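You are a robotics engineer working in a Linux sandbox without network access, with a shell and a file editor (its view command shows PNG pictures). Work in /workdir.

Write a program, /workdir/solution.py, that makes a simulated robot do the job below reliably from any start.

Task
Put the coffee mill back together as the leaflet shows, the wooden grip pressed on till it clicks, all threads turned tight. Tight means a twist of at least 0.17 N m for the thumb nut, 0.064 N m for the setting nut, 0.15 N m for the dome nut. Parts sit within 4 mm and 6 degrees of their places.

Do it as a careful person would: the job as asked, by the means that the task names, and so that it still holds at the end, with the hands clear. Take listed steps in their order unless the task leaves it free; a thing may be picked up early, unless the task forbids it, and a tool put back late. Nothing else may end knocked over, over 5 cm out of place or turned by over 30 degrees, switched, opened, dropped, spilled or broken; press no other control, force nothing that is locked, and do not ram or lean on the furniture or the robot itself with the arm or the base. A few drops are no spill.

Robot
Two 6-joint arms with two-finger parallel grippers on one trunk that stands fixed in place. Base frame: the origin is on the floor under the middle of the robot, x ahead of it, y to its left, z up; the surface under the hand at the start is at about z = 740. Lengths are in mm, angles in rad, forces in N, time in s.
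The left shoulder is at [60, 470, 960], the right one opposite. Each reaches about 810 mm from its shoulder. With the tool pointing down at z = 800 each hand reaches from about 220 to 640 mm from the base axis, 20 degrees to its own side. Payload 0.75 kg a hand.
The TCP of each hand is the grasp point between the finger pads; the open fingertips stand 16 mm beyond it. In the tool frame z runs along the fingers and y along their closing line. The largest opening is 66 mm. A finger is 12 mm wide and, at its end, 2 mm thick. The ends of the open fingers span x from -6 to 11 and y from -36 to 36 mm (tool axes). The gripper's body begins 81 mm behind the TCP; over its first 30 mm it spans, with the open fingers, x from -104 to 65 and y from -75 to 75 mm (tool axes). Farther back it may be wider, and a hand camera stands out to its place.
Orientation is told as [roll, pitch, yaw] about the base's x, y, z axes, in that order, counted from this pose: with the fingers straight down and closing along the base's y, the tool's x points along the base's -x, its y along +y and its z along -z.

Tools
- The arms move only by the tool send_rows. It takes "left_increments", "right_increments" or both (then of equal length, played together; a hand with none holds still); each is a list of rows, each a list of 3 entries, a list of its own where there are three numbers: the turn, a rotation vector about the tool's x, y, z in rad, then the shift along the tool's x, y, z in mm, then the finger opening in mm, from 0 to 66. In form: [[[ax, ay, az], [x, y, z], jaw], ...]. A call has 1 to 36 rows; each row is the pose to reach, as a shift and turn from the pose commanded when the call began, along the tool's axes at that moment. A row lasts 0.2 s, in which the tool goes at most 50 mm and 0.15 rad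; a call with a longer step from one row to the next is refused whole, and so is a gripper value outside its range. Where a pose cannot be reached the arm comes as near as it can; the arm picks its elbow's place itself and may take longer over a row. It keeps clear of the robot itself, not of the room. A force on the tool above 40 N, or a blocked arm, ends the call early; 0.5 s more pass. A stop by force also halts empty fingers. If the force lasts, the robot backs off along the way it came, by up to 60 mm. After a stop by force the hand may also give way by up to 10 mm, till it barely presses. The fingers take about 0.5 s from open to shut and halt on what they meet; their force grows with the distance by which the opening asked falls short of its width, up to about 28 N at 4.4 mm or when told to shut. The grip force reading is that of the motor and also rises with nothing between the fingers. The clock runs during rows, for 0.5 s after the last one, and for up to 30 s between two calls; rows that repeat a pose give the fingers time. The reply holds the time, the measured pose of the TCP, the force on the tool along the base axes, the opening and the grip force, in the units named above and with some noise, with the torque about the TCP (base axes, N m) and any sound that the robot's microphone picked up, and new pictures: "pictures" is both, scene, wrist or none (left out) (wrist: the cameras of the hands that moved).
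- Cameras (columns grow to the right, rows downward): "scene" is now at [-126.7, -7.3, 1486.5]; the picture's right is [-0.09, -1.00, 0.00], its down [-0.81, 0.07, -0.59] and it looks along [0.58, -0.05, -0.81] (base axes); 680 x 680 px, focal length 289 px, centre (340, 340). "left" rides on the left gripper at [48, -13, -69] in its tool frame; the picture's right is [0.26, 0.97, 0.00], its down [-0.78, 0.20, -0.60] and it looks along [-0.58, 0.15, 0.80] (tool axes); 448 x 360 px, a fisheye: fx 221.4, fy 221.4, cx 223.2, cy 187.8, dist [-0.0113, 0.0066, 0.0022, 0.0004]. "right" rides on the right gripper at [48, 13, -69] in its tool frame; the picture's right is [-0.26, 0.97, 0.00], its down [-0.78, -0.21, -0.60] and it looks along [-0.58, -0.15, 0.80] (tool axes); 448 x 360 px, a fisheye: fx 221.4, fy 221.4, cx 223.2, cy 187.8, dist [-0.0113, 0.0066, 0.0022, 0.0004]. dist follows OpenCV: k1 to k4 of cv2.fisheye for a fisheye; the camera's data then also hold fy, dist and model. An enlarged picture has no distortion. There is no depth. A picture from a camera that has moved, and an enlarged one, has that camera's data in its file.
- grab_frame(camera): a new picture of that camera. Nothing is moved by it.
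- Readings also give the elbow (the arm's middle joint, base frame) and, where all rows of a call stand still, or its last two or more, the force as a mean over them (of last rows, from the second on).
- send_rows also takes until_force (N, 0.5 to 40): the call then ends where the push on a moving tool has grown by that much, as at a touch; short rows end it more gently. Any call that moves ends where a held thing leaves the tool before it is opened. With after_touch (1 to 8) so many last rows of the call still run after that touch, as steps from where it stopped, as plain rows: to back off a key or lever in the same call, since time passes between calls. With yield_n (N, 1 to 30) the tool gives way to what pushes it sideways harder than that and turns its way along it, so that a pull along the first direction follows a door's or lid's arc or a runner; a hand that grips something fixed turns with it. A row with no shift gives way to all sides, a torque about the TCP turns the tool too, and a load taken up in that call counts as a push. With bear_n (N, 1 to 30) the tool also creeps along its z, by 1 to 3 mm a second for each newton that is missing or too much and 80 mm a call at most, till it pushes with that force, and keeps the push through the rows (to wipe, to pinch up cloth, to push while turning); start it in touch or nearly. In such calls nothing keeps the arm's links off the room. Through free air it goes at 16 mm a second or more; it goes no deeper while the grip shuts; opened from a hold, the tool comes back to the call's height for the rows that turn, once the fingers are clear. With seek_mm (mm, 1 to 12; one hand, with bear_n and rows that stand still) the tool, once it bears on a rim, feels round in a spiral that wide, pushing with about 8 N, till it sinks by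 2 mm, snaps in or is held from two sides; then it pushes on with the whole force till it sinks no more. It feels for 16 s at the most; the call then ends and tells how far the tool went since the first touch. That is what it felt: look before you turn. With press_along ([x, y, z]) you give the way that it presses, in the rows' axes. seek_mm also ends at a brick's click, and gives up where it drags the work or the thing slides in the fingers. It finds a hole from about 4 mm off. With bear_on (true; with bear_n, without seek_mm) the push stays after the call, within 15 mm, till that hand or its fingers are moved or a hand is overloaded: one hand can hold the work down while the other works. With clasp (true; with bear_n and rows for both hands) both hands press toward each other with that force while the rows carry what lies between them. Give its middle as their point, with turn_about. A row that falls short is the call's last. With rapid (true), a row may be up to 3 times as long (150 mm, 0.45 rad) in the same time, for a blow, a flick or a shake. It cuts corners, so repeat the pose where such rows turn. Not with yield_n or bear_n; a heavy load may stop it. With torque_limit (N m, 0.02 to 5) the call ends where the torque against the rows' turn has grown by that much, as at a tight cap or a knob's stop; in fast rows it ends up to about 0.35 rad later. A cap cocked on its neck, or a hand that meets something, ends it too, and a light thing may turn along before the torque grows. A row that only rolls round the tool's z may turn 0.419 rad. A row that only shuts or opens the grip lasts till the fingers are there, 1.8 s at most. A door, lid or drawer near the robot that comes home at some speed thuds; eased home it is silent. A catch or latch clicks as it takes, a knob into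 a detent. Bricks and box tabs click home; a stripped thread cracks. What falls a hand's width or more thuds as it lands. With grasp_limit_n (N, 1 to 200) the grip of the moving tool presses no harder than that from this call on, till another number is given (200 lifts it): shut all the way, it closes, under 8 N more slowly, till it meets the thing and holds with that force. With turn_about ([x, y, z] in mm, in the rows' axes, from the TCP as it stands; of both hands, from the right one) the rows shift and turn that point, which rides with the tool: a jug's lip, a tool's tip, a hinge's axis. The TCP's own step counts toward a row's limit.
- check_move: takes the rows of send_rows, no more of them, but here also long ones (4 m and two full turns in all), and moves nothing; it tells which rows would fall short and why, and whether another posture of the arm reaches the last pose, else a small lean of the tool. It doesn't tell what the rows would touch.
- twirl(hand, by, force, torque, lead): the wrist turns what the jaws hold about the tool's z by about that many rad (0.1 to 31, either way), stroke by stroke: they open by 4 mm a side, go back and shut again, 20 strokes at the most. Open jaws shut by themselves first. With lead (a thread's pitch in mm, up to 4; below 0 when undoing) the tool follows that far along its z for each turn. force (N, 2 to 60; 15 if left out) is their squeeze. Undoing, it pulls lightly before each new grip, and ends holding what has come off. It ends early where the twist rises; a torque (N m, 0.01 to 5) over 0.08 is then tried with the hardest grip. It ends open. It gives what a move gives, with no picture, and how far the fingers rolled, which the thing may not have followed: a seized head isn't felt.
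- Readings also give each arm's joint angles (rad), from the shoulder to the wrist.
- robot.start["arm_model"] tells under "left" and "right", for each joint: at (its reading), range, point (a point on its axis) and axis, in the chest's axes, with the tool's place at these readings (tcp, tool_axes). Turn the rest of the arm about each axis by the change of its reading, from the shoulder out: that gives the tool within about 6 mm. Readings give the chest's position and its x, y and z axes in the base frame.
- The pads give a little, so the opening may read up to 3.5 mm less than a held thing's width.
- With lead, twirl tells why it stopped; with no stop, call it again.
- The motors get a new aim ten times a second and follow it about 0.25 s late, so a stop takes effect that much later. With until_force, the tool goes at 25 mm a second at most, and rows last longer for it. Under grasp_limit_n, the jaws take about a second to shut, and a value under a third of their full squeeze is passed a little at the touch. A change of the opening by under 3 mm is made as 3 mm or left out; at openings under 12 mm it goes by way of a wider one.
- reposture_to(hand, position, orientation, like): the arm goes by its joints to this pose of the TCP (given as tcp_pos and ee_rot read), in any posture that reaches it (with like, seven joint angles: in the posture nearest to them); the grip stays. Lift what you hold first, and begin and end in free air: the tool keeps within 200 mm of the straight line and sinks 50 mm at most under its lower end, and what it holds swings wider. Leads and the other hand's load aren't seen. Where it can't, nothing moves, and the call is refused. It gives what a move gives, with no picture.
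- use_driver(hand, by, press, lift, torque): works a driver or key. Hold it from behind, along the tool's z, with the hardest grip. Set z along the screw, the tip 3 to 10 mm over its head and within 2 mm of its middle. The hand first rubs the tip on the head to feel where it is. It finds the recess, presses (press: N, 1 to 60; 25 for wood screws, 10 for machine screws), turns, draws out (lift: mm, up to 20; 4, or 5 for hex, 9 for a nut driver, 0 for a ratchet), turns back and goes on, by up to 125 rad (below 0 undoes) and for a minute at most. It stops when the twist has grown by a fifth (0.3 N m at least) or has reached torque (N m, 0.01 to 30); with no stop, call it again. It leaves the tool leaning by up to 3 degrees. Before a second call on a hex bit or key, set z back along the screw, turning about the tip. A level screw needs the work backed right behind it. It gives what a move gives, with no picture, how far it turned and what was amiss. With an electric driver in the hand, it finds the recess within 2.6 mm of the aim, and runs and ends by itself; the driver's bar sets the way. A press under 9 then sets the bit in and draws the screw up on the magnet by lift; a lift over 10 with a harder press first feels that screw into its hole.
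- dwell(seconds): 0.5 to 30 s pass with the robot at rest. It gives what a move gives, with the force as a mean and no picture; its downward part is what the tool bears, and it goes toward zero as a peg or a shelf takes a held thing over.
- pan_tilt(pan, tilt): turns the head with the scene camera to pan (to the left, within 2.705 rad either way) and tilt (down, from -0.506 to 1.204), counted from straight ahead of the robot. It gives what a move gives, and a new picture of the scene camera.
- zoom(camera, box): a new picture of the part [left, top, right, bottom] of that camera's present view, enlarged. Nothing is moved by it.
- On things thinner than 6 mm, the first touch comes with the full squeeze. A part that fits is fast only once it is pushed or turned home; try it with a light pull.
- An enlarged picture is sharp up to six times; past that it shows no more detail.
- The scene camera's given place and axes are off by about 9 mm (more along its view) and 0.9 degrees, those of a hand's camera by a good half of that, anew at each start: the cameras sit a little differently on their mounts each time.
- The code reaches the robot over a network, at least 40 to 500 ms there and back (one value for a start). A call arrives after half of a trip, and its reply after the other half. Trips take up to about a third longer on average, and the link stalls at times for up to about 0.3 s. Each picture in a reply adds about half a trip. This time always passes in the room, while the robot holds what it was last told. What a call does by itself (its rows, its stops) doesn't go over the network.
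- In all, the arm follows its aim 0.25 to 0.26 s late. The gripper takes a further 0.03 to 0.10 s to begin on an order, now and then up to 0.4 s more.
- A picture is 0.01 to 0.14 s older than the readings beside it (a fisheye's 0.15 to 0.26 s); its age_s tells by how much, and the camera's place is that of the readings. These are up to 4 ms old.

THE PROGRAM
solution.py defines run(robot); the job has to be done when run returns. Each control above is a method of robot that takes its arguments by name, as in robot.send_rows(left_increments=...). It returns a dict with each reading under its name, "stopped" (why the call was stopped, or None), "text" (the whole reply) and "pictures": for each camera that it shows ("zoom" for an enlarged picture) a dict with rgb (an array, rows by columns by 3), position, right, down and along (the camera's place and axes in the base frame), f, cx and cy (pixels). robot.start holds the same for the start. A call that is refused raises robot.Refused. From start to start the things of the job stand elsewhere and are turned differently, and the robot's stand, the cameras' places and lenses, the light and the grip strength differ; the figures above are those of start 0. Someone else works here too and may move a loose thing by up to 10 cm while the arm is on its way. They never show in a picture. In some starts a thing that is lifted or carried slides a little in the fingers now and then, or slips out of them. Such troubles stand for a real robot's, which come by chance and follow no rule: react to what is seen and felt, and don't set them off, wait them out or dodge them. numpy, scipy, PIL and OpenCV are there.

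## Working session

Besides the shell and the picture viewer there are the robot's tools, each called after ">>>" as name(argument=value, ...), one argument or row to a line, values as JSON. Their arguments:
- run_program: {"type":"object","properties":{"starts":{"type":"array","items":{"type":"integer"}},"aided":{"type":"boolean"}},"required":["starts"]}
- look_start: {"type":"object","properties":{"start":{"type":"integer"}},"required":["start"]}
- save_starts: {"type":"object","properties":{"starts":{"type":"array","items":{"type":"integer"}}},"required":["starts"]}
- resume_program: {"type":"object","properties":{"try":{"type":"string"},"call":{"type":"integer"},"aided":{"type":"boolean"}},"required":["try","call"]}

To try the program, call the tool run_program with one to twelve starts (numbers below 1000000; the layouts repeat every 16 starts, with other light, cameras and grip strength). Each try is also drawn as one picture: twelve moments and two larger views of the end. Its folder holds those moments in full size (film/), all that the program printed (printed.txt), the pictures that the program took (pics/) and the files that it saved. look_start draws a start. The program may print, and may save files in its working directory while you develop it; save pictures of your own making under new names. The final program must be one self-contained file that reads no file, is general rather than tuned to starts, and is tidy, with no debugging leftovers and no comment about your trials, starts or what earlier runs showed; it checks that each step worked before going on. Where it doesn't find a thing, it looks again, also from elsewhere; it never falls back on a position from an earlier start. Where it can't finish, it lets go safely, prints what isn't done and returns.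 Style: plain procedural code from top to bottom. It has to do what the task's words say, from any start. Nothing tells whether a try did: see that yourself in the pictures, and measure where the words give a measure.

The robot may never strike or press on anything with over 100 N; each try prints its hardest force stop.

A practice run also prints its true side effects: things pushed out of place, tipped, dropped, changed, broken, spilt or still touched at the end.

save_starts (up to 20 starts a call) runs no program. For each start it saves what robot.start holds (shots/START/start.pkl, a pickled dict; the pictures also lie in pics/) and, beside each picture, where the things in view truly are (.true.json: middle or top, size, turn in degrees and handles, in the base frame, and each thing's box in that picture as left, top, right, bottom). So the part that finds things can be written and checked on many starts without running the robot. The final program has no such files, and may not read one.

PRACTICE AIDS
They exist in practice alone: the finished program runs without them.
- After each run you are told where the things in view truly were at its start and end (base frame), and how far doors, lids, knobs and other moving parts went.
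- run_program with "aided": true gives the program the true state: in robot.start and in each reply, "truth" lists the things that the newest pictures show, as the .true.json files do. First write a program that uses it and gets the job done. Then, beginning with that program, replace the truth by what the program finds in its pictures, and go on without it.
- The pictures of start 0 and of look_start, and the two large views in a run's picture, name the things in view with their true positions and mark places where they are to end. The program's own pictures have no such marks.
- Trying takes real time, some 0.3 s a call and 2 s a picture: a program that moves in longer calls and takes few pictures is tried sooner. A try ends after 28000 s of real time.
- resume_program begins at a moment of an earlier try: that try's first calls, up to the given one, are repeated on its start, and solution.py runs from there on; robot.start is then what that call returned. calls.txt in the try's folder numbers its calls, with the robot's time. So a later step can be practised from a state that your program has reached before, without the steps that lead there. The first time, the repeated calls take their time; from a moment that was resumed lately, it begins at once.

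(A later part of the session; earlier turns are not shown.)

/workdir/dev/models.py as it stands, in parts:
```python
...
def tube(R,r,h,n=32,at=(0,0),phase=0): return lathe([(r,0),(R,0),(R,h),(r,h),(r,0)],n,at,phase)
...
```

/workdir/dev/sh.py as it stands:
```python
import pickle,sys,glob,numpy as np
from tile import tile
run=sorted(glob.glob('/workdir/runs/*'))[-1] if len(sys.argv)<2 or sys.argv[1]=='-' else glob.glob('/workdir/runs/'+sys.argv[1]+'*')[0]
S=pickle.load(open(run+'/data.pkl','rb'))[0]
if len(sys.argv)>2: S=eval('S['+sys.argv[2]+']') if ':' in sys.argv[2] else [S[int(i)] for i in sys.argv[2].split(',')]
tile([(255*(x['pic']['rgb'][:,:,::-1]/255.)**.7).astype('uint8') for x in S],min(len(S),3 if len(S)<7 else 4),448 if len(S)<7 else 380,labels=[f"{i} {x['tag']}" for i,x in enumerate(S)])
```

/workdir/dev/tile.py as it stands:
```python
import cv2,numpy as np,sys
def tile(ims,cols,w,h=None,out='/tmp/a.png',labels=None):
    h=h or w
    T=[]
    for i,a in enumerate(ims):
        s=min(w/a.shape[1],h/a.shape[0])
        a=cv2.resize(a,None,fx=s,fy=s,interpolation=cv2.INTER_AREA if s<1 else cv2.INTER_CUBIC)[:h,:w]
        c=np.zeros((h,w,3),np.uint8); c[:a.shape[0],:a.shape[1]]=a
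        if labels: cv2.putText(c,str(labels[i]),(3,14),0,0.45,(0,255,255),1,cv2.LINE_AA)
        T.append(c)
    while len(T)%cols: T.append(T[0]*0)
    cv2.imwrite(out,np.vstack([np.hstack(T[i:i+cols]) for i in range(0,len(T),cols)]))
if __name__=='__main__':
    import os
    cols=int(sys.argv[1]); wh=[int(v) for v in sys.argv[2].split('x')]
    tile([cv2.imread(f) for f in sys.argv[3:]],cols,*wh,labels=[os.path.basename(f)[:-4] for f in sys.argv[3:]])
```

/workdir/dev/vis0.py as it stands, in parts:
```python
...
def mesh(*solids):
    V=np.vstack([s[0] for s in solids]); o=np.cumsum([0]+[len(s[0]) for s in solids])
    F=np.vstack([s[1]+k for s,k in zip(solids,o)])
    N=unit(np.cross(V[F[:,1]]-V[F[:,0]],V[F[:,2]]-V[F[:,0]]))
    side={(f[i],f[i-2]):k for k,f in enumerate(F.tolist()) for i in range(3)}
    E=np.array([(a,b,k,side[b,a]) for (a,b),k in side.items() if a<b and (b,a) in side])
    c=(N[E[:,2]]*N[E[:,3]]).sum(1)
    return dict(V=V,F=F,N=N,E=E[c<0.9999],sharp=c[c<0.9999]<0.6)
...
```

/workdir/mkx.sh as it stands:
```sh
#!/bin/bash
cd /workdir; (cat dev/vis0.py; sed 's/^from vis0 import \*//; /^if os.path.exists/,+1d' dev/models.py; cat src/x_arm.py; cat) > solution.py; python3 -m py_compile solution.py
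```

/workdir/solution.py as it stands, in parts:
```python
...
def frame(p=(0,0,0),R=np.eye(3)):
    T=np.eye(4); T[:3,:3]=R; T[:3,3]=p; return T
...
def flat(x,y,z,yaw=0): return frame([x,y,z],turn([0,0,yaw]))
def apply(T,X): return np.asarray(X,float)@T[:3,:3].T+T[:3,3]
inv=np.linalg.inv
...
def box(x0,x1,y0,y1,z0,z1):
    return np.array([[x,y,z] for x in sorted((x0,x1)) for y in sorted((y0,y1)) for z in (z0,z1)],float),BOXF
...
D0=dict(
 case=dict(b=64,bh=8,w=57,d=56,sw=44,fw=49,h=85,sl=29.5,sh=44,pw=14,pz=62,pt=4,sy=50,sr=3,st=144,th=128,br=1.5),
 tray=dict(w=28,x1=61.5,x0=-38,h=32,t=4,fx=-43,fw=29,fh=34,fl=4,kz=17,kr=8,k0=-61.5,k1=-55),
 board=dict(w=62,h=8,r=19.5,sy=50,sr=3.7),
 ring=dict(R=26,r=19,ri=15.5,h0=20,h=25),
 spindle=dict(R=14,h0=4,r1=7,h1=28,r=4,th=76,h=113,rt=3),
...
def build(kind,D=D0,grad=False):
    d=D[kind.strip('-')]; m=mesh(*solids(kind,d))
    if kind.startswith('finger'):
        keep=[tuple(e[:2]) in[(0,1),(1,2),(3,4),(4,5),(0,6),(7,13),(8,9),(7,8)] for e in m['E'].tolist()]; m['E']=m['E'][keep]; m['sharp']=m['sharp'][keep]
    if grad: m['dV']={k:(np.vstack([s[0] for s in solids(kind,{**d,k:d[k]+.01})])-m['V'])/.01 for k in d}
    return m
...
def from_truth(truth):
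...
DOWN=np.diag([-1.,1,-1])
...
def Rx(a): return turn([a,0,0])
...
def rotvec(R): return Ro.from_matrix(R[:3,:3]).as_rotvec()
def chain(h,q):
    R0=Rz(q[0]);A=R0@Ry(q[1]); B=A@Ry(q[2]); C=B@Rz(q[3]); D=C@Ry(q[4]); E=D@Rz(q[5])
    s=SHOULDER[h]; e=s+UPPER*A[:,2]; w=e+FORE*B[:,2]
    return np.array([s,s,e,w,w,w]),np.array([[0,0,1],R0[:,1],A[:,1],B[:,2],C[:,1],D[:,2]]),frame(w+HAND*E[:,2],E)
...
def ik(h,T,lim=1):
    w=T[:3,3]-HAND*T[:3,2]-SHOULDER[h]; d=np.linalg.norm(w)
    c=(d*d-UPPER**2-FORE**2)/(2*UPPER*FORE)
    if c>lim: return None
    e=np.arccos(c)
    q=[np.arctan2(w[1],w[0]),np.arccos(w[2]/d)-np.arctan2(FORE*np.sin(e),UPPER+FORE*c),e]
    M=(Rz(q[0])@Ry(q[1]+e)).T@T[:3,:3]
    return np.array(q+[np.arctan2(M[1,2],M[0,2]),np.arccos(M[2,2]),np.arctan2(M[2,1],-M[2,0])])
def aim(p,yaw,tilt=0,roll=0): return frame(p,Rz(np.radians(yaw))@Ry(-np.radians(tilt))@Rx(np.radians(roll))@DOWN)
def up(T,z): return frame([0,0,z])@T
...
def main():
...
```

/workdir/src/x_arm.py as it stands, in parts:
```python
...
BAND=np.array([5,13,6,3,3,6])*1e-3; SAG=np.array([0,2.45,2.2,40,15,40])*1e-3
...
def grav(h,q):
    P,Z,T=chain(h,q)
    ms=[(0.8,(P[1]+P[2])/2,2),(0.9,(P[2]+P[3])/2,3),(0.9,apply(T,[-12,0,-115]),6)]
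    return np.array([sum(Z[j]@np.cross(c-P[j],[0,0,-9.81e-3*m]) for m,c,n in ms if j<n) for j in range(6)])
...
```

View /tmp/a.png

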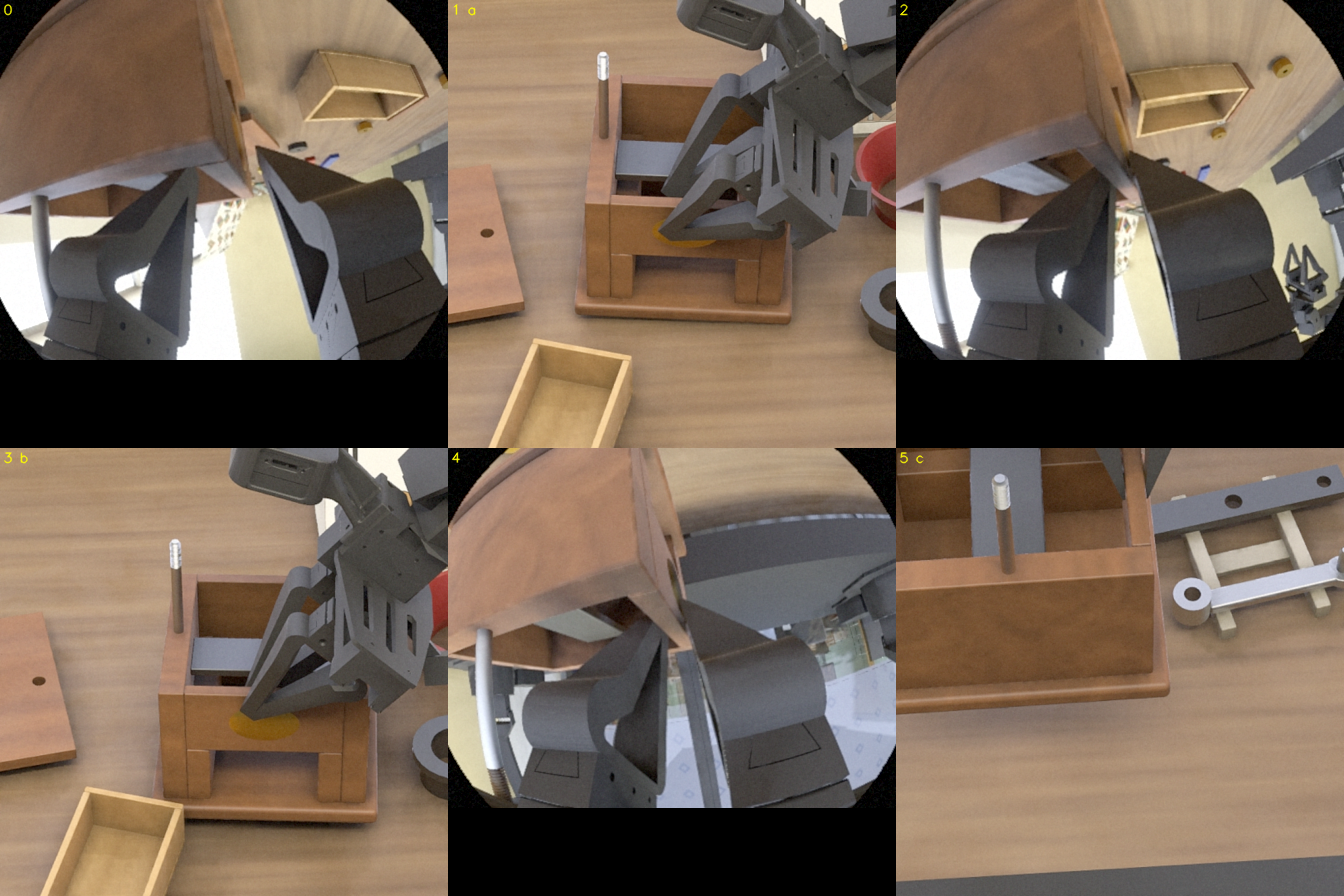

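```bash
cd /workdir
python3 - <<'E'
exec(open('solution.py').read())
SH,LG,LAG=pickle.load(open('runs/010_start9/data.pkl','rb'))
for h,q0,q,c,w in LAG:
    print(h[0],((q-q0)*1000).round().astype(int),((c-q)*1000).round().astype(int),grav(h,q).round(2)[1:],((c-q-np.sign(q-q0)*BAND+SAG*grav(h,q))*1000).round().astype(int),q[2].round(2))
E
```

```text
l [ 373 -545  733    5 -225  332] [  8 -23   3   1  -4   6] [ 3.6  4.  -0.1  0.1 -0. ] [ 3 -1  6 -4  0  0] 1.85
r [1419 -271  394  -67 -149 1376] [  6 -19   3   1  -7   1] [ 3.7  4.   0.1  0.1 -0. ] [ 1  3  6  8 -2 -5] 1.83
r [  -21  1383 -1680   681  -130 -1576] [ -7 -16 -42   7  13   1] [10.7  4.3 -0.5  0.3 -0. ] [ -2  -3 -27 -15  21   7] 0.15
r [  -2   17  216   75 -172 -175] [ -5 -19  -7   6  -9  -2] [10.7  4.3 -0.5  0.2 -0. ] [  0  -6  -4 -16  -2   4] 0.36
r [ 0  3 -5 -6 -6  1] [ -5 -25  -5   3  -3  -1] [10.7  4.3 -0.5  0.2 -0. ] [  0 -12  10 -12   3  -7] 0.36
r [ 0 -1  2 -3  3  0] [ -5 -29  -6   1  -4   0] [10.7  4.3 -0.5  0.2 -0. ] [-10  11  -3 -15  -4  -6] 0.36
r [-1 -2  5 -6 -3 -3] [ -4 -31 -12   4   0   4] [10.7  4.3 -0.5  0.2 -0. ] [  1   8  -9 -12   6  10] 0.37
r [ 0  1 -2  0  1  5] [ -4 -35 -13   4   2   3] [10.7  4.3 -0.5  0.2 -0. ] [ -9 -21   2 -18   3  -4] 0.36
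r [ 0 -1  4  2  0 -2] [ -4 -37 -19   2   5   5] [10.7  4.3 -0.5  0.2 -0. ] [ -9   2 -16 -19  11  11] 0.37
r [  0   4 -13  -2  10   9] [ -3 -44 -10   4  -3  -3] [10.7  4.3 -0.5  0.2 -0. ] [  2 -31   5 -12  -2  -9] 0.35
r [ -1  29   3  26 -50 -54] [ -2 -10 -11   8  -4  -6] [10.8  4.3 -0.5  0.2 -0. ] [  3   3  -7 -14   2   0] 0.36
r [  0   1   4   6 -12 -14] [-2  4 -7  4  2  2] [10.8  4.3 -0.5  0.2 -0. ] [ -7  18  -4 -17   9   7] 0.36
r [ -1  14 -26   3  15   0] [  1   6  24   0 -10   4] [10.8  4.3 -0.5  0.2 -0. ] [  6  19  40 -22 -10  10] 0.33
r [  3 -20  43   6 -41 -15] [-1 32  2 -8 25 21] [10.8  4.3 -0.5  0.2 -0. ] [ -6  71   6 -30  31  26] 0.38
r [-1  1 -1 -1  3 -2] [ -1  50  -1 -14  40  34] [10.8  4.3 -0.5  0.2 -0. ] [  4  63  14 -29  40  39] 0.38
r [-3 -5  7  4  5  0] [  2  73 -13 -24  52  45] [10.7  4.3 -0.5  0.2 -0. ] [  7 112  -9 -45  52  39] 0.38
r [ -3 -11  21   6  -6 -11] [  7 104 -43 -37  72  68] [10.7  4.2 -0.5  0.2 -0. ] [ 12 144 -39 -59  78  74] 0.4
r [ 2 -3  7  0 -1  5] [  5 108 -49 -37  72  63] [10.7  4.2 -0.5  0.2 -0. ] [  0 147 -46 -53  78  57] 0.41
r [  1 -42  72  -6  -1   9] [ 15  71 -58 -31  68  56] [10.6  4.2 -0.5  0.2 -0. ] [ 10 110 -55 -47  74  50] 0.48
r [  3 -31  53  -9  -1  13] [ 17  55 -67 -28  70  58] [10.5  4.2 -0.5  0.2 -0. ] [ 12  94 -64 -43  76  52] 0.54
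r [  8 -39  66 -16   7  14] [ 13  37 -87 -21  74  57] [10.4  4.1 -0.5  0.2  0. ] [  8  76 -84 -36  73  51] 0.6
r [  5 -37  45 -13  19  25] [ 12  23 -99 -17  64  50] [10.3  4.1 -0.4  0.1  0. ] [  7  61 -96 -31  64  44] 0.65
r [  7 -31  32 -11  18  25] [  10    7 -107  -17   60   47] [10.2  4.1 -0.4  0.1  0. ] [   5   45 -104  -32   59   41] 0.68
r [  3  -3 -41  -2  15   9] [   5   -5 -130  -10   52   36] [10.3  4.2 -0.5  0.2  0. ] [   0   33 -115  -25   52   30] 0.64
r [  0 -34 -13   5 -12 -15] [   2   15 -156  -10   62   44] [10.2  4.2 -0.5  0.2 -0. ] [  -3   53 -141  -31   68   50] 0.62
r [  0  -6 -19   8  -1  -4] [  -1   28 -170  -15   68   50] [10.3  4.2 -0.5  0.2 -0. ] [   4   66 -154  -36   75   56] 0.61
r [ 208 -480  821  262 -387 -244] [ -1 -14 -52 -25  35  33] [ 8.   3.9 -0.4  0.1 -0. ] [ -6  18 -50 -43  40  39] 1.43
r [  86  447 -872 -454 1341 -756] [  -1   51 -123   34   74   13] [ 9.5  3.5 -0.4 -0.4  0. ] [  -6   61 -109   22   66   19] 0.56
r [ 40 -74 153  -1 -82  -3] [ -1  -2 -69  37  52  -5] [ 9.2  3.5 -0.4 -0.4  0. ] [ -6  33 -67  25  50   1] 0.71
r [  -1  105   65  -13 -151 -102] [ -1  28 -65  25  55  -3] [ 9.3  3.4 -0.4 -0.4  0. ] [  4  38 -63  13  52   3] 0.77
```

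```bash
cd /workdir && python3 - <<'E'
exec(open('solution.py').read())
SH,LG,LAG=pickle.load(open('runs/010_start9/data.pkl','rb'))
for i,(n,k,r) in enumerate(LG):
    if n!='send_rows': continue
    ex=[l for l in r['text'].split('\n') if not l.startswith(('t:','left_','right_','chest','head'))]
    h='right'; q=ik(h,frame(r[h+'_tcp_pos'],Ro.from_euler('xyz',r[h+'_ee_rot']).as_matrix()@DOWN)); P,Z,T=chain(h,q); J=np.hstack([np.cross(Z,T[:3,3]-P)/1000,Z])
    print(i,r['t'],len(k.get('right_increments',[])),ex,r['right_force'],r['right_moment'],(J@np.r_[r['right_force'],r['right_moment']]).round(2).tolist())
print(r.keys())
E
```

```text
2 6.8 0 ["left joints allow a turn about the tool's z of: [3.491, -2.443]"] [0.1, -0.2, -1.0] [-0.05, 0.01, 0.02] [0.0, 0.35, 0.21, -0.05, -0.08, -0.02]
3 13.1 28 ["right joints allow a turn about the tool's z of: [2.443, -3.491]"] [3.6, 1.4, 1.8] [-0.01, 0.05, 0.07] [-0.07, -0.29, -1.48, -0.16, -0.71, -0.07]
6 22.3 36 ["right joints allow a turn about the tool's z of: [4.014, -2.094]"] [-7.8, -4.7, -0.2] [-0.07, 0.06, 0.01] [0.86, 0.53, 1.28, 0.02, 1.76, 0.03]
7 24.2 6 ["right joints allow a turn about the tool's z of: [4.014, -1.92]"] [6.2, 4.4, -1.6] [-0.07, 0.03, -0.04] [-0.4, 0.74, -0.26, -0.18, -1.22, 0.04]
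8 25.8 5 ["right joints allow a turn about the tool's z of: [4.189, -1.745]"] [-6.4, -3.5, 1.6] [-0.05, 0.05, 0.02] [0.95, -0.08, 0.87, 0.06, 1.33, 0.02]
9 26.6 1 ["right joints allow a turn about the tool's z of: [4.189, -1.745]"] [2.1, 0.2, -0.1] [-0.01, 0.09, -0.02] [-0.82, -0.1, -0.25, -0.06, -0.35, 0.07]
10 27.4 1 ["right joints allow a turn about the tool's z of: [4.189, -1.745]"] [-6.5, -3.0, -0.2] [0.05, -0.09, -0.03] [1.19, 0.95, 1.34, -0.05, 1.26, -0.03]
11 28.2 1 ["right joints allow a turn about the tool's z of: [4.189, -1.745]"] [0.6, 0.8, -1.6] [0.04, -0.05, 0.03] [0.19, 0.89, 0.36, -0.1, -0.09, -0.05]
12 29.2 1 ["right joints allow a turn about the tool's z of: [4.189, -1.745]"] [8.6, 5.1, -1.1] [-0.03, 0.08, -0.01] [-1.02, -0.47, -1.44, 0.08, -1.71, 0.06]
13 30.0 1 ["right joints allow a turn about the tool's z of: [4.189, -1.745]"] [4.2, 2.1, -2.6] [0.04, -0.07, -0.02] [-0.72, 1.06, -0.02, -0.24, -0.82, -0.03]
14 30.8 1 ["right joints allow a turn about the tool's z of: [4.189, -1.745]"] [4.8, 3.1, -2.0] [-0.01, 0.03, 0.03] [-0.4, 0.65, -0.32, -0.09, -0.88, -0.0]
15 32.8 7 ["right joints allow a turn about the tool's z of: [4.363, -1.745]"] [-10.0, -4.8, 3.1] [-0.13, -0.21, -0.14] [1.63, -0.64, 0.9, 0.04, 1.7, -0.05]
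16 33.6 1 ["right joints allow a turn about the tool's z of: [4.363, -1.745]"] [-4.1, -1.5, 6.3] [-0.26, -0.35, -0.2] [0.78, -3.84, -1.71, 0.33, 0.2, -0.12]
17 34.4 1 ["right joints allow a turn about the tool's z of: [4.363, -1.745]"] [-10.5, -6.3, 13.5] [-0.43, -0.94, -0.48] [0.72, -8.03, -3.34, 0.47, 0.65, -0.34]
18 35.4 1 ["right joints allow a turn about the tool's z of: [4.363, -1.745]"] [11.0, 6.3, 14.4] [-1.08, -0.2, 0.5] [-0.92, -11.28, -7.67, 0.67, -2.54, -0.61]
19 36.2 1 ['right hand out of reach, approached as far as the arm can: row 1 (row 1: joint 2 at its end (1 is at the shoulder); short by 6.0 mm and 0.017 rad)', "right joints allow a turn about the tool's z of: [4.363, -1.745]"] [4.8, 1.4, 18.3] [-1.16, -0.46, 0.46] [-0.88, -13.0, -7.77, 0.6, -1.62, -0.77]
20 37.0 1 ["right joints allow a turn about the tool's z of: [4.363, -1.745]"] [15.1, 7.1, 21.2] [-1.41, -0.42, 0.55] [-2.2, -16.47, -11.06, 0.94, -3.71, -0.82]
21 37.9 1 ['right hand out of reach, approached as far as the arm can: row 1 (row 1: joint 2 at its end (1 is at the shoulder); short by 7.0 mm and 0.017 rad)', "right joints allow a turn about the tool's z of: [4.363, -1.745]"] [16.9, 9.3, 23.7] [-1.59, -0.42, 0.78] [-1.53, -18.42, -12.5, 1.22, -4.02, -1.01]
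25 39.6 2 ["right joints allow a turn about the tool's z of: [4.363, -1.745]"] [5.5, 1.8, 25.3] [-1.31, -1.0, -0.04] [-1.45, -18.18, -10.96, 1.1, -2.74, -0.78]
27 41.4 5 ["right joints allow a turn about the tool's z of: [4.363, -1.745]"] [13.2, 6.6, 11.6] [-0.52, -0.37, 0.37] [-1.8, -9.92, -7.58, 0.79, -3.13, -0.56]
29 43.2 5 ["right joints allow a turn about the tool's z of: [4.189, -1.745]"] [11.7, 4.8, 6.3] [0.09, -0.6, 0.13] [-2.35, -6.51, -5.71, 0.54, -3.03, -0.49]
31 45.2 6 ["right joints allow a turn about the tool's z of: [4.189, -1.745]"] [10.3, 3.9, -0.3] [0.18, -0.5, 0.11] [-2.26, -1.87, -2.99, -0.07, -2.46, -0.4]
33 47.2 6 ["right joints allow a turn about the tool's z of: [4.189, -1.745]"] [10.6, 5.0, -4.1] [0.2, -0.34, -0.08] [-2.04, 0.64, -1.77, -0.19, -2.46, -0.15]
35 49.2 6 ["right joints allow a turn about the tool's z of: [4.189, -1.745]"] [9.3, 5.1, -7.5] [0.1, 0.09, -0.01] [-1.42, 3.4, 0.06, -0.37, -1.74, 0.06]
39 50.5 1 ["right joints allow a turn about the tool's z of: [4.189, -1.745]"] [2.4, 2.5, -10.7] [0.05, 0.2, -0.02] [0.19, 6.61, 3.2, -0.75, -0.06, 0.14]
40 51.3 1 ["right joints allow a turn about the tool's z of: [4.189, -1.745]"] [0.9, 1.9, -8.4] [-0.08, 0.34, 0.05] [0.61, 5.63, 3.07, -0.59, 0.44, 0.18]
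41 52.1 1 ["right joints allow a turn about the tool's z of: [4.189, -1.745]"] [0.0, 1.0, -8.5] [-0.01, 0.22, -0.07] [0.43, 5.71, 3.28, -0.66, 0.51, 0.2]
43 57.7 24 ["right joints allow a turn about the tool's z of: [4.538, -1.571]"] [5.3, 4.8, -7.1] [-0.01, 0.3, 0.01] [-0.75, 3.82, 0.76, -0.09, -0.7, 0.21]
45 65.9 36 ["right joints allow a turn about the tool's z of: [5.061, -0.873]"] [-5.6, -5.8, -4.8] [-0.22, 0.11, -0.09] [0.65, 2.99, 3.2, -0.91, 1.39, 0.23]
46 70.5 20 ["right joints allow a turn about the tool's z of: [5.236, -0.698]"] [-7.8, -7.9, -6.2] [-0.25, -0.02, -0.1] [1.13, 3.66, 3.47, -0.71, 1.5, 0.24]
50 72.6 5 ["right joints allow a turn about the tool's z of: [5.236, -0.698]"] [8.8, 8.8, -6.0] [-0.4, 0.02, 0.02] [-1.64, 2.52, -0.99, -0.78, -2.41, 0.24]
51 75.5 11 ["right joints allow a turn about the tool's z of: [5.411, -0.698]"] [-0.6, -1.1, -3.1] [-0.32, 0.09, -0.03] [-0.03, 1.92, 1.21, -0.46, 0.17, 0.22]
dict_keys(['stopped', 'text', 'taken', 'truth'])
```

```bash
cd /workdir && python3 - <<'E'
import pickle
st=pickle.load(open('shots/9/start.pkl','rb'))
for h in('left','right'):
    m=st['arm_model'][h]
    print(h,[j['range'] for j in m['joints']] if 'joints' in m else m)
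E
cat > src/x_plan.py <<'E'
LOW=np.array([-3.0,-1.2,0.4,-1.5,0.35,-2.5]); HIGH=np.array([3.0,1.33,2.7,1.5,2.1,2.5])
def dots(m,spacing=4):
    out=[]
    for a,b,c in m['V'][m['F']]:
        n=int(max(np.linalg.norm([a-b,b-c,c-a],axis=1))/spacing*1.5)+1
        i,j=np.tril_indices(n+1); out.append(a+np.outer(i,b-a)/n+np.outer(j,c-b)/n)
    P=np.vstack([m['V']]+out)
    return P[np.unique(np.round(P/spacing),axis=0,return_index=True)[1]]
MESH={k:build(k) for k in D0}; DOTS={k:dots(m) for k,m in MESH.items()}
def planes(V): return np.unique(ConvexHull(V).equations.round(4),axis=0)
SECT=[(16,-6,11,0,2),(-27,-19,24,0,23),(-50,-28,32,5,31),(-80,-28,32,6,33)]
FINGER=[planes([(x,y,s[0]) for s in pair for x in s[1:3] for y in s[3:]]) for pair in zip(SECT,SECT[1:])]
BODY=[planes(v) for v in([(a*x,b*y,z) for a in(-1,1) for b in(-1,1) for x,y in((21,75),(33,25)) for z in(-80,-104)],box(30,65,-29,29,-92,-65)[0],box(-116,-20,-24,24,-148,-96)[0],box(-32,32,-32,32,-230,-100)[0])]
def gap(P,pieces): return min((P@e[:,:3].T+e[:,3]).max(1).min(initial=99) for e in pieces)
FIXED=np.array([(x,y,z) for x in(180,150,120) for y in range(-400,401,8) for z in(810,830)]+[(730+(z-740)*.15,y,z) for y in range(-560,-50,12) for z in range(740,1100,12)],float)
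def clearance(T,jaw,P,own=None):
    P=apply(inv(T),P); P=P[(np.abs(P-[-25,0,-105])<[115,100,145]).all(1)]
    F=np.c_[P[:,0],np.abs(P[:,1])-jaw/2,P[:,2]]
    c=min(gap(P,BODY),gap(F,FINGER)+2,25)
    if own is not None:
        P=apply(inv(T),own); F=np.c_[P[:,0],np.abs(P[:,1])-jaw/2,P[:,2]]
        c=min(c,gap(P,BODY)*2,25 if gap(F,FINGER)>1.5 else -1)
    return c
def grips(kind):
    ring=lambda n,a=0:[a+360*i/n for i in range(n)]
    L={'case':[(-52.9,y,z,(90,-90),8) for y in(-12,0,12) for z in(66,71)]+[(x,-49.7,z,(0,),14.3) for x in(-12,0) for z in(66,71)],
     'board':[(s*41.2,0,0,(90,-90),41.6) for s in(-1,1)]+[(0,s*41.2,0,(0,180),41.6) for s in(-1,1)],
     'tray':[(x,0,14,(0,180),56.8) for x in(-22,)]+[(-22,s*26.5,16,(0,180),3.8) for s in(-1,1)],
     'ring':[(0,0,17,ring(24),52)],'spindle':[(0,0,82,ring(24),8)],'bridge':[(0,0,-3,(90,-90),18)],'thumb':[(0,0,2.5,ring(12,15),24.1)],'setting':[(0,0,2,ring(10),32.3)],
     'dome':[(0,0,2,ring(8,22.5),23.3)],'spacer':[(0,0,2.5,ring(24),16)],'collar':[(0,0,2,ring(24),18)],'crank':[(0,-30,-3,(90,-90),10.8)],'grip':[(0,0,17,ring(24),28)]}
    if kind=='hopper': return [(flat(0,0,0,np.radians(a))@frame([0,-37.5,24],Rx(np.radians(27)))@aim([0,0,0],y,t)@frame([-2,0,-8]),3,abs(t)) for a in ring(24) for y in(0,180) for t in(0,-20,20)]
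    out=[]
    for x,y,low,yaws,w in L[kind]:
        for t in(0,12,24,35,45,52,58,-12,-24,-35,-45):
            r=np.radians(t)
            out+=[(aim([x,y,low+5*np.cos(r)+8.5*abs(np.sin(r))],a,t)@frame([-3*np.sign(t),0,-11]),w,abs(t)*(1 if t>0 else 1.3)+min(abs(x),abs(y))) for a in yaws]
    return out
SYM=dict(case=1,board=2,tray=1,bridge=2,crank=1)
def strain(h,T,rise):
    Q=[ik(h,up(T,z)) for z in(0,rise)]
    if any(q is None or (q<LOW).any() or (q>HIGH).any() for q in Q): return None
    return 60*max(0,.75-Q[0][2])+10*abs(Q[0][3])+3*abs(Q[0][5])
def plan(kind,T,goal,others,rise=70,hands=('left','right'),drop=0,upright=False):
    P=np.vstack([apply(t,DOTS[k]) for k,t in others]+[FIXED]); best=[]; memo={}
    def cost(h,X,G,w,rise,own):
        key=(h,tuple((X@G).round(1).ravel()))
        if key not in memo:
            s=strain(h,X@G,rise); c=-1 if s is None else clearance(X@G,min(66,w+(16 if own else 8)),P,apply(X,DOTS[kind]) if own else None)
            memo[key]=np.inf if c<1.5 else s+200/c
        return memo[key]
    n=SYM.get(kind,24)
    for h in hands:
        for G,w,c in grips(kind):
            if upright and G[2,2]>-.99: continue
            c+=cost(h,T,G,w,100,True)
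            if c==np.inf: continue
            for i in range(n):
                E=goal@flat(0,0,0,2*np.pi*i/n); best.append((c+cost(h,E@flat(0,0,drop),G,w,rise,False),h,G,w,E))
    b=min(best,key=lambda b:b[0],default=None)
    return b if b and b[0]<np.inf else None
def desc(T): return f"az{np.degrees(np.arctan2(T[1,1],T[0,1]))-90:.0f}/t{np.degrees(np.arccos(-T[2,2].clip(-1,1)))*(1 if T[2,0]<=1e-6 else -1):.0f}"
SEAT=dict(board=flat(0,0,84),tray=flat(-12.5,0,8.5),ring=flat(0,0,72),spindle=flat(0,0,67),hopper=flat(0,0,92),bridge=flat(0,0,124),thumb=flat(0,50,130),thumb2=flat(0,-50,130),spacer=flat(0,0,130),setting=flat(0,0,142),crank=flat(0,0,152,-np.pi/4),collar=flat(0,0,166),dome=flat(0,0,174),grip=flat(-56.6,-56.6,157))
E
cat > dev/plantest.py <<'E'
import time
src=open('/workdir/solution.py').read(); exec(src[:src.index('def main')]); exec(open('/workdir/src/x_plan.py').read())
A=pickle.load(open('/workdir/dev/layouts.pkl','rb'))
for s in range(16):
    t0=time.time(); B={}
    for b in from_truth(A[s]): B[b['kind']+('2' if b['kind'] in B else '')]=b['T']
    o=[]
    for name in ['case']+list(SEAT):
        k=name.strip('2'); goal=flat(262,0,740,np.pi/2) if k=='case' else B['case']@SEAT[name]
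        p=plan(k,B[name],goal@flat(-45 if k=='tray' else 0,0,0),[(n.strip('2'),t) for n,t in B.items() if n!=name],drop=4.5 if k=='ring' else 0)
        o.append(f"{name[:3]}:{p[1][0]}{p[0]:.0f},{desc(B[name]@p[2]).split('/')[1]}" if p else name.upper()+'!'); B[name]=goal
    print(s,*o,round(time.time()-t0))
E
python3 dev/plantest.py
```

```text
left {'at': [0.906, 0.29618, 0.0, 1.30812, -0.00035, 1.55893, 0.90076], 'range': [[-3.05433, 3.05433], [-1.81514, 1.22173], [0.0, 0.0], [0.03491, 3.10669], [-3.05433, 3.05433], [-1.8326, 2.19911], [-3.05433, 3.05433]], 'point': [[60.0, 470.0, -48.0], [60.0, 470.0, 0.0], [60.0, 470.0, 0.0], [149.2, 356.3, 269.6], [272.5, 198.9, 262.9], [334.1, 120.3, 259.5], [332.8, 122.1, 154.8]], 'axis': [[0.0, 0.0, -1.0], [0.787, 0.6169, 0.0], [0.0, 0.0, 0.0], [0.787, 0.6169, 0.0], [-0.6166, 0.7866, 0.0335], [0.787, 0.6169, 0.0003], [0.0131, -0.0172, 0.9998]], 'slides': [False, False, False, False, False, False, False], 'tcp': [331.6, 123.7, 59.8], 'tool_axes': [[-0.9999, 0.0043, 0.0124], [0.0045, 0.9998, 0.0172], [-0.0123, 0.0172, -0.9998]]}
right {'at': [-0.87197, 0.03264, 0.0, 1.62961, -0.00087, 1.50604, -0.87005], 'range': [[-3.05433, 3.05433], [-1.81514, 1.22173], [0.0, 0.0], [0.03491, 3.10669], [-3.05433, 3.05433], [-1.8326, 2.19911], [-3.05433, 3.05433]], 'point': [[60.0, -470.0, -48.1], [60.0, -470.0, 0.0], [60.0, -470.0, 0.0], [104.6, -523.1, 297.9], [232.7, -675.5, 279.6], [296.8, -751.8, 270.5], [294.9, -749.7, 165.8]], 'axis': [[0.0, 0.0, 1.0], [0.7656, 0.6434, 0.0], [0.0, 0.0, 0.0], [0.7656, 0.6434, 0.0], [0.6407, -0.7623, -0.0914], [0.7655, 0.6434, -0.0008], [-0.0178, 0.02, -0.9996]], 'slides': [False, False, False, False, False, False, False], 'tcp': [293.3, -747.8, 70.8], 'tool_axes': [[-0.9999, 0.0025, 0.0171], [0.0028, 0.9998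, 0.0199], [-0.017, 0.0199, -0.9997]]}
0 cas:r70,t24 BOARD! TRAY! rin:r70,t0 spi:r16,t0 hop:r33,t27 bri:r66,t0 thu:l52,t0 thu:l34,t0 spa:l52,t0 set:l24,t0 cra:r101,t24 col:r45,t0 dom:r32,t0 gri:r26,t0 5
1 cas:r92,t45 BOARD! TRAY! rin:r74,t0 spi:r17,t0 hop:r34,t27 bri:r66,t0 thu:l34,t0 thu:l34,t0 spa:l56,t0 set:l36,t12 cra:r60,t0 col:r45,t0 dom:r32,t0 gri:r40,t12 5
2 cas:r78,t35 BOARD! TRAY! rin:r90,t-12 spi:r16,t0 hop:r33,t27 bri:r66,t0 thu:l34,t0 thu:l60,t0 spa:l59,t0 set:l23,t0 cra:r59,t0 col:r44,t0 dom:r31,t0 gri:r20,t0 5
3 cas:r96,t45 BOARD! TRAY! rin:r96,t12 spi:r20,t0 hop:r34,t27 bri:r68,t0 thu:l40,t0 thu:l34,t0 spa:l52,t0 set:l23,t0 cra:r67,t0 col:r44,t0 dom:r35,t0 gri:r20,t0 4
4 cas:r89,t45 BOARD! tra:r87,t24 rin:r79,t-12 spi:r16,t0 hop:r33,t27 bri:r65,t0 thu:l34,t0 thu:l34,t0 spa:l52,t0 set:l48,t12 cra:r57,t0 col:r44,t0 dom:r42,t0 gri:r61,t35 4
5 cas:r86,t35 BOARD! TRAY! rin:r79,t-12 spi:r16,t0 hop:r33,t27 bri:r64,t0 thu:l35,t0 thu:l50,t12 spa:l72,t24 set:l23,t0 cra:r59,t0 col:r44,t0 dom:r31,t0 gri:r20,t0 4
6 cas:r102,t45 BOARD! tra:r76,t24 rin:r71,t0 spi:r17,t0 hop:r33,t27 bri:r68,t0 thu:l39,t0 thu:l34,t0 spa:l52,t0 set:l36,t12 cra:r61,t0 col:r44,t0 dom:r31,t0 gri:r45,t24 4
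7 cas:r95,t45 BOARD! TRAY! rin:r69,t0 spi:r29,t12 hop:r34,t27 bri:r73,t0 thu:l35,t0 thu:l35,t0 spa:l72,t24 set:l37,t12 cra:r65,t0 col:r45,t0 dom:r32,t0 gri:r69,t35 4
8 cas:r58,t24 BOARD! TRAY! rin:r81,t-12 spi:r29,t12 hop:r34,t27 bri:r66,t0 thu:l34,t0 thu:l33,t0 spa:l52,t0 set:l36,t12 cra:r63,t0 col:r44,t0 dom:r32,t0 gri:r20,t0 4
9 cas:r108,t52 BOARD! TRAY! rin:r91,t-24 spi:r16,t0 hop:r33,t27 bri:r67,t0 thu:l79,t-24 thu:l34,t0 spa:l52,t0 set:l23,t0 cra:r104,t24 col:r47,t0 dom:r32,t0 gri:r20,t0 5
10 cas:r90,t35 BOARD! TRAY! rin:r83,t0 spi:r16,t0 hop:r34,t27 bri:r65,t0 thu:l34,t0 thu:l34,t0 spa:l52,t0 set:l23,t0 cra:r64,t0 col:r45,t0 dom:r33,t0 gri:r46,t24 4
11 cas:r132,t-35 BOARD! TRAY! rin:r73,t0 spi:r29,t12 hop:r33,t27 bri:r66,t0 thu:l35,t0 thu:l34,t0 spa:l52,t0 set:l35,t12 cra:r62,t0 col:r44,t0 dom:r32,t0 gri:r36,t12 4
12 cas:r90,t45 BOARD! TRAY! rin:r85,t0 spi:r16,t0 hop:r34,t27 bri:r65,t0 thu:l45,t0 thu:l33,t0 spa:l61,t12 set:l24,t0 cra:r61,t0 col:r45,t0 dom:r31,t0 gri:r32,t12 4
13 cas:r57,t24 BOARD! TRAY! rin:r88,t-12 spi:r16,t0 hop:r33,t27 bri:r67,t0 thu:l34,t0 thu:l34,t0 spa:l61,t12 set:l23,t0 cra:r60,t0 col:r45,t0 dom:r33,t0 gri:r35,t12 4
14 cas:r102,t45 BOARD! TRAY! rin:r84,t12 spi:r17,t0 hop:r34,t27 bri:r66,t0 thu:l50,t12 thu:l34,t0 spa:l57,t0 set:l23,t0 cra:r66,t0 col:r44,t0 dom:r32,t0 gri:r70,t35 4
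15 cas:r69,t35 BOARD! TRAY! rin:r100,t-24 spi:r17,t0 hop:r33,t27 bri:r62,t0 thu:l57,t0 thu:l34,t0 spa:l52,t0 set:l23,t0 cra:r62,t0 col:r45,t0 dom:r31,t0 gri:r58,t35 4
```

```bash
cd /workdir && python3 - <<'E'
s=open('src/x_plan.py').read()
s=s.replace("def planes(V)","DOTS['board']=np.vstack([DOTS['board'][np.hypot(*DOTS['board'][:,:2].T)>20],dots(mesh(tube(21.5,20.9,8)))]); DOTS['board']=DOTS['board'][np.hypot(*DOTS['board'][:,:2].T)>20]\ndef planes(V)")
open('src/x_plan.py','w').write(s)
E
sed -i 's#flat(262,0,740,np.pi/2)#flat(262,0,740,-np.pi/2)#; s#list(SEAT):#list(SEAT)[:2]:#; s#{desc(B\[name\]@p\[2\]).split(./.)\[1\]}#{desc(B[name]@p[2])}>{desc(p[4]@p[2])},w{p[3]}#' dev/plantest.py; python3 dev/plantest.py; sed -i 's#-np.pi/2)#np.pi/2)#' dev/plantest.py;  python3 dev/plantest.py
```

```text
0 cas:r77,az89/t35>az0/t35,w8 boa:l75,az-18/t35>az-90/t35,w41.6 tra:l66,az15/t24>az-90/t24,w56.8 0
1 cas:r105,az83/t45>az0/t45,w8 BOARD! tra:l138,az-6/t12>az-90/t12,w56.8 0
2 cas:r84,az84/t35>az0/t35,w8 boa:l72,az16/t24>az-90/t24,w41.6 TRAY! 1
3 cas:r109,az80/t45>az0/t45,w8 BOARD! tra:l66,az9/t24>az-90/t24,w56.8 0
4 CASE! BOARD! tra:l92,az30/t24>az-90/t24,w56.8 0
5 CASE! boa:l183,az-186/t-45>az90/t-45,w41.6 tra:l80,az-24/t24>az-90/t24,w56.8 0
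6 CASE! boa:l119,az-178/t-45>az90/t-45,w41.6 tra:l73,az6/t24>az-90/t24,w56.8 0
7 cas:r200,az86/t45>az0/t45,w8 BOARD! TRAY! 0
8 cas:r60,az83/t24>az0/t24,w8 boa:l74,az17/t24>az-90/t24,w41.6 tra:l66,az-6/t24>az-90/t24,w56.8 0
9 CASE! boa:l82,az10/t35>az-90/t35,w41.6 tra:l63,az-18/t24>az-90/t24,w56.8 0
10 cas:r99,az84/t35>az0/t35,w8 boa:l124,az-160/t-45>az90/t-45,w41.6 TRAY! 0
11 cas:r137,az-90/t-35>az-180/t-35,w8 BOARD! tra:l130,az25/t12>az-90/t12,w56.8 0
12 CASE! BOARD! TRAY! 0
13 cas:r56,az77/t24>az0/t24,w8 BOARD! tra:l65,az3/t24>az-90/t24,w56.8 0
14 CASE! BOARD! tra:l65,az6/t24>az-90/t24,w56.8 0
15 cas:r130,az-262/t45>az0/t45,w8 BOARD! tra:l120,az-23/t12>az-90/t12,w56.8 0
0 cas:r70,az-1/t24>az90/t24,w14.3 boa:l75,az-18/t35>az-90/t35,w41.6 TRAY! 0
1 cas:r92,az83/t45>az-180/t45,w8 BOARD! TRAY! 0
2 cas:r78,az-6/t35>az90/t35,w14.3 boa:l72,az16/t24>az-90/t24,w41.6 TRAY! 1
3 cas:r96,az80/t45>az-180/t45,w8 BOARD! TRAY! 0
4 cas:r89,az11/t45>az90/t45,w14.3 BOARD! tra:r87,az30/t24>az90/t24,w56.8 0
5 cas:r86,az6/t35>az90/t35,w14.3 boa:l183,az-186/t-45>az90/t-45,w41.6 TRAY! 0
6 cas:r102,az-2/t45>az90/t45,w14.3 boa:l119,az-178/t-45>az90/t-45,w41.6 tra:r76,az6/t24>az90/t24,w56.8 0
7 cas:r95,az-4/t45>az90/t45,w14.3 BOARD! TRAY! 0
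8 cas:r58,az-7/t24>az90/t24,w14.3 boa:l74,az17/t24>az-90/t24,w41.6 TRAY! 0
9 cas:r108,az84/t52>az-180/t52,w8 boa:l82,az10/t35>az-90/t35,w41.6 TRAY! 0
10 cas:r90,az-6/t35>az90/t35,w14.3 boa:l124,az-160/t-45>az90/t-45,w41.6 TRAY! 0
11 cas:r132,az-90/t-35>az0/t-35,w8 BOARD! TRAY! 0
12 cas:r90,az10/t45>az90/t45,w14.3 BOARD! TRAY! 0
13 cas:r57,az77/t24>az-180/t24,w8 BOARD! TRAY! 0
14 cas:r102,az4/t45>az90/t45,w14.3 BOARD! TRAY! 0
15 cas:r69,az8/t35>az90/t35,w14.3 BOARD! TRAY! 0
```

```bash
cd /workdir && cat > dev/plantest2.py <<'E'
src=open('/workdir/solution.py').read(); exec(src[:src.index('def main')]); exec(open('/workdir/src/x_plan.py').read())
A=pickle.load(open('/workdir/dev/layouts.pkl','rb'))
for s in range(16):
    B={}
    for b in from_truth(A[s]): B[b['kind']+('2' if b['kind'] in B else '')]=b['T']
    P=np.vstack([apply(t,DOTS[k.strip('2')]) for k,t in B.items() if k not in('board','case','tray')]+[FIXED]); X=B['board']; own=apply(X,DOTS['board'])
    o=[]
    for al in(0,10,20):
        best=[]
        for a in range(0,360,90):
          for d in{al,-al}:
            far=62/np.cos(np.radians(d)); w=far-20.4
            for y in(0,180):
              for t in range(20,62,3):
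                r=np.radians(t); T=X@flat(0,0,0,np.radians(a+d))@aim([0,-far+w/2,5*np.cos(r)+8.5*abs(np.sin(r))],y,t)@frame([-3,0,-11])
                q=ik('left',T)
                if q is not None: best.append((round(max(q[1]-1.418,.3-q[2]),2),t,q[1].round(2),q[2].round(2),round(clearance(T,w+14,P),1),round(clearance(T,w+14,own),1)))
        o.append(' '.join(map(str,min(best))) if best else None)
    print(s,np.hypot(*(X[:2,3]-[60,470])).round(),np.degrees(rotvec(X)[2]).round(),o)
E
python3 dev/plantest2.py
```

```text
0 688.0 -18.0 ['-0.24 50 1.18 1.03 15.2 1.5', '-0.24 50 1.18 1.03 16.4 1.6', '-0.24 50 1.18 1.03 25 1.7']
1 721.0 25.0 ['-0.05 50 1.37 0.62 25 1.5', '-0.11 53 1.31 0.78 25 0.8', '-0.13 50 1.29 0.79 25 1.3']
2 668.0 16.0 ['-0.22 41 1.2 0.9 17.2 3.6', '-0.27 47 1.15 1.06 10.0 2.0', '-0.29 44 1.13 1.07 14.0 2.5']
3 702.0 5.0 ['-0.14 47 1.28 0.78 25 2.2', '-0.18 50 1.24 0.9 25 1.3', '-0.2 50 1.22 0.94 25 1.3']
4 726.0 -4.0 ['-0.1 53 1.32 0.76 4.3 0.7', '-0.11 53 1.31 0.79 9.7 0.8', '-0.1 56 1.32 0.8 25 0.3']
5 710.0 -6.0 ['-0.16 53 1.26 0.89 2.2 0.7', '-0.17 50 1.25 0.87 9.8 1.3', '-0.16 53 1.26 0.89 25 1.2']
6 706.0 2.0 ['-0.16 50 1.26 0.86 7.9 1.5', '-0.18 50 1.24 0.9 8.1 1.3', '-0.18 50 1.24 0.9 8.6 1.3']
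7 703.0 30.0 ['-0.16 50 1.26 0.85 21.2 1.5', '-0.19 53 1.23 0.95 5.5 0.8', '-0.19 50 1.23 0.93 8.0 1.3']
8 668.0 17.0 ['-0.22 44 1.2 0.92 22.0 2.9', '-0.26 44 1.16 1.0 25 2.7', '-0.29 44 1.13 1.07 25 2.5']
9 678.0 10.0 ['-0.2 44 1.22 0.88 25 2.9', '-0.24 44 1.18 0.97 24.1 2.7', '-0.27 50 1.15 1.09 13.3 1.3']
10 693.0 20.0 ['-0.13 47 1.29 0.76 25 2.2', '-0.19 50 1.23 0.92 25 1.3', '-0.22 50 1.2 0.98 25 1.3']
11 723.0 -30.0 ['-0.1 53 1.32 0.76 16.8 0.7', '-0.13 56 1.29 0.86 25 0.2', '-0.12 50 1.3 0.77 25 1.7']
12 721.0 8.0 ['-0.06 53 1.36 0.68 9.8 0.7', '-0.11 53 1.31 0.79 15.8 0.8', '-0.13 50 1.29 0.79 24.5 1.3']
13 711.0 25.0 ['-0.1 50 1.32 0.73 20.8 1.5', '-0.15 53 1.27 0.87 16.4 0.8', '-0.17 53 1.25 0.91 3.8 1.2']
14 712.0 -32.0 ['-0.16 53 1.26 0.89 25 0.7', '-0.17 53 1.25 0.91 25 0.8', '-0.17 53 1.25 0.91 25 0.9']
15 704.0 29.0 ['-0.14 47 1.28 0.78 20.3 2.2', '-0.18 50 1.24 0.9 22.2 1.3', '-0.19 50 1.23 0.92 25 1.3']
```

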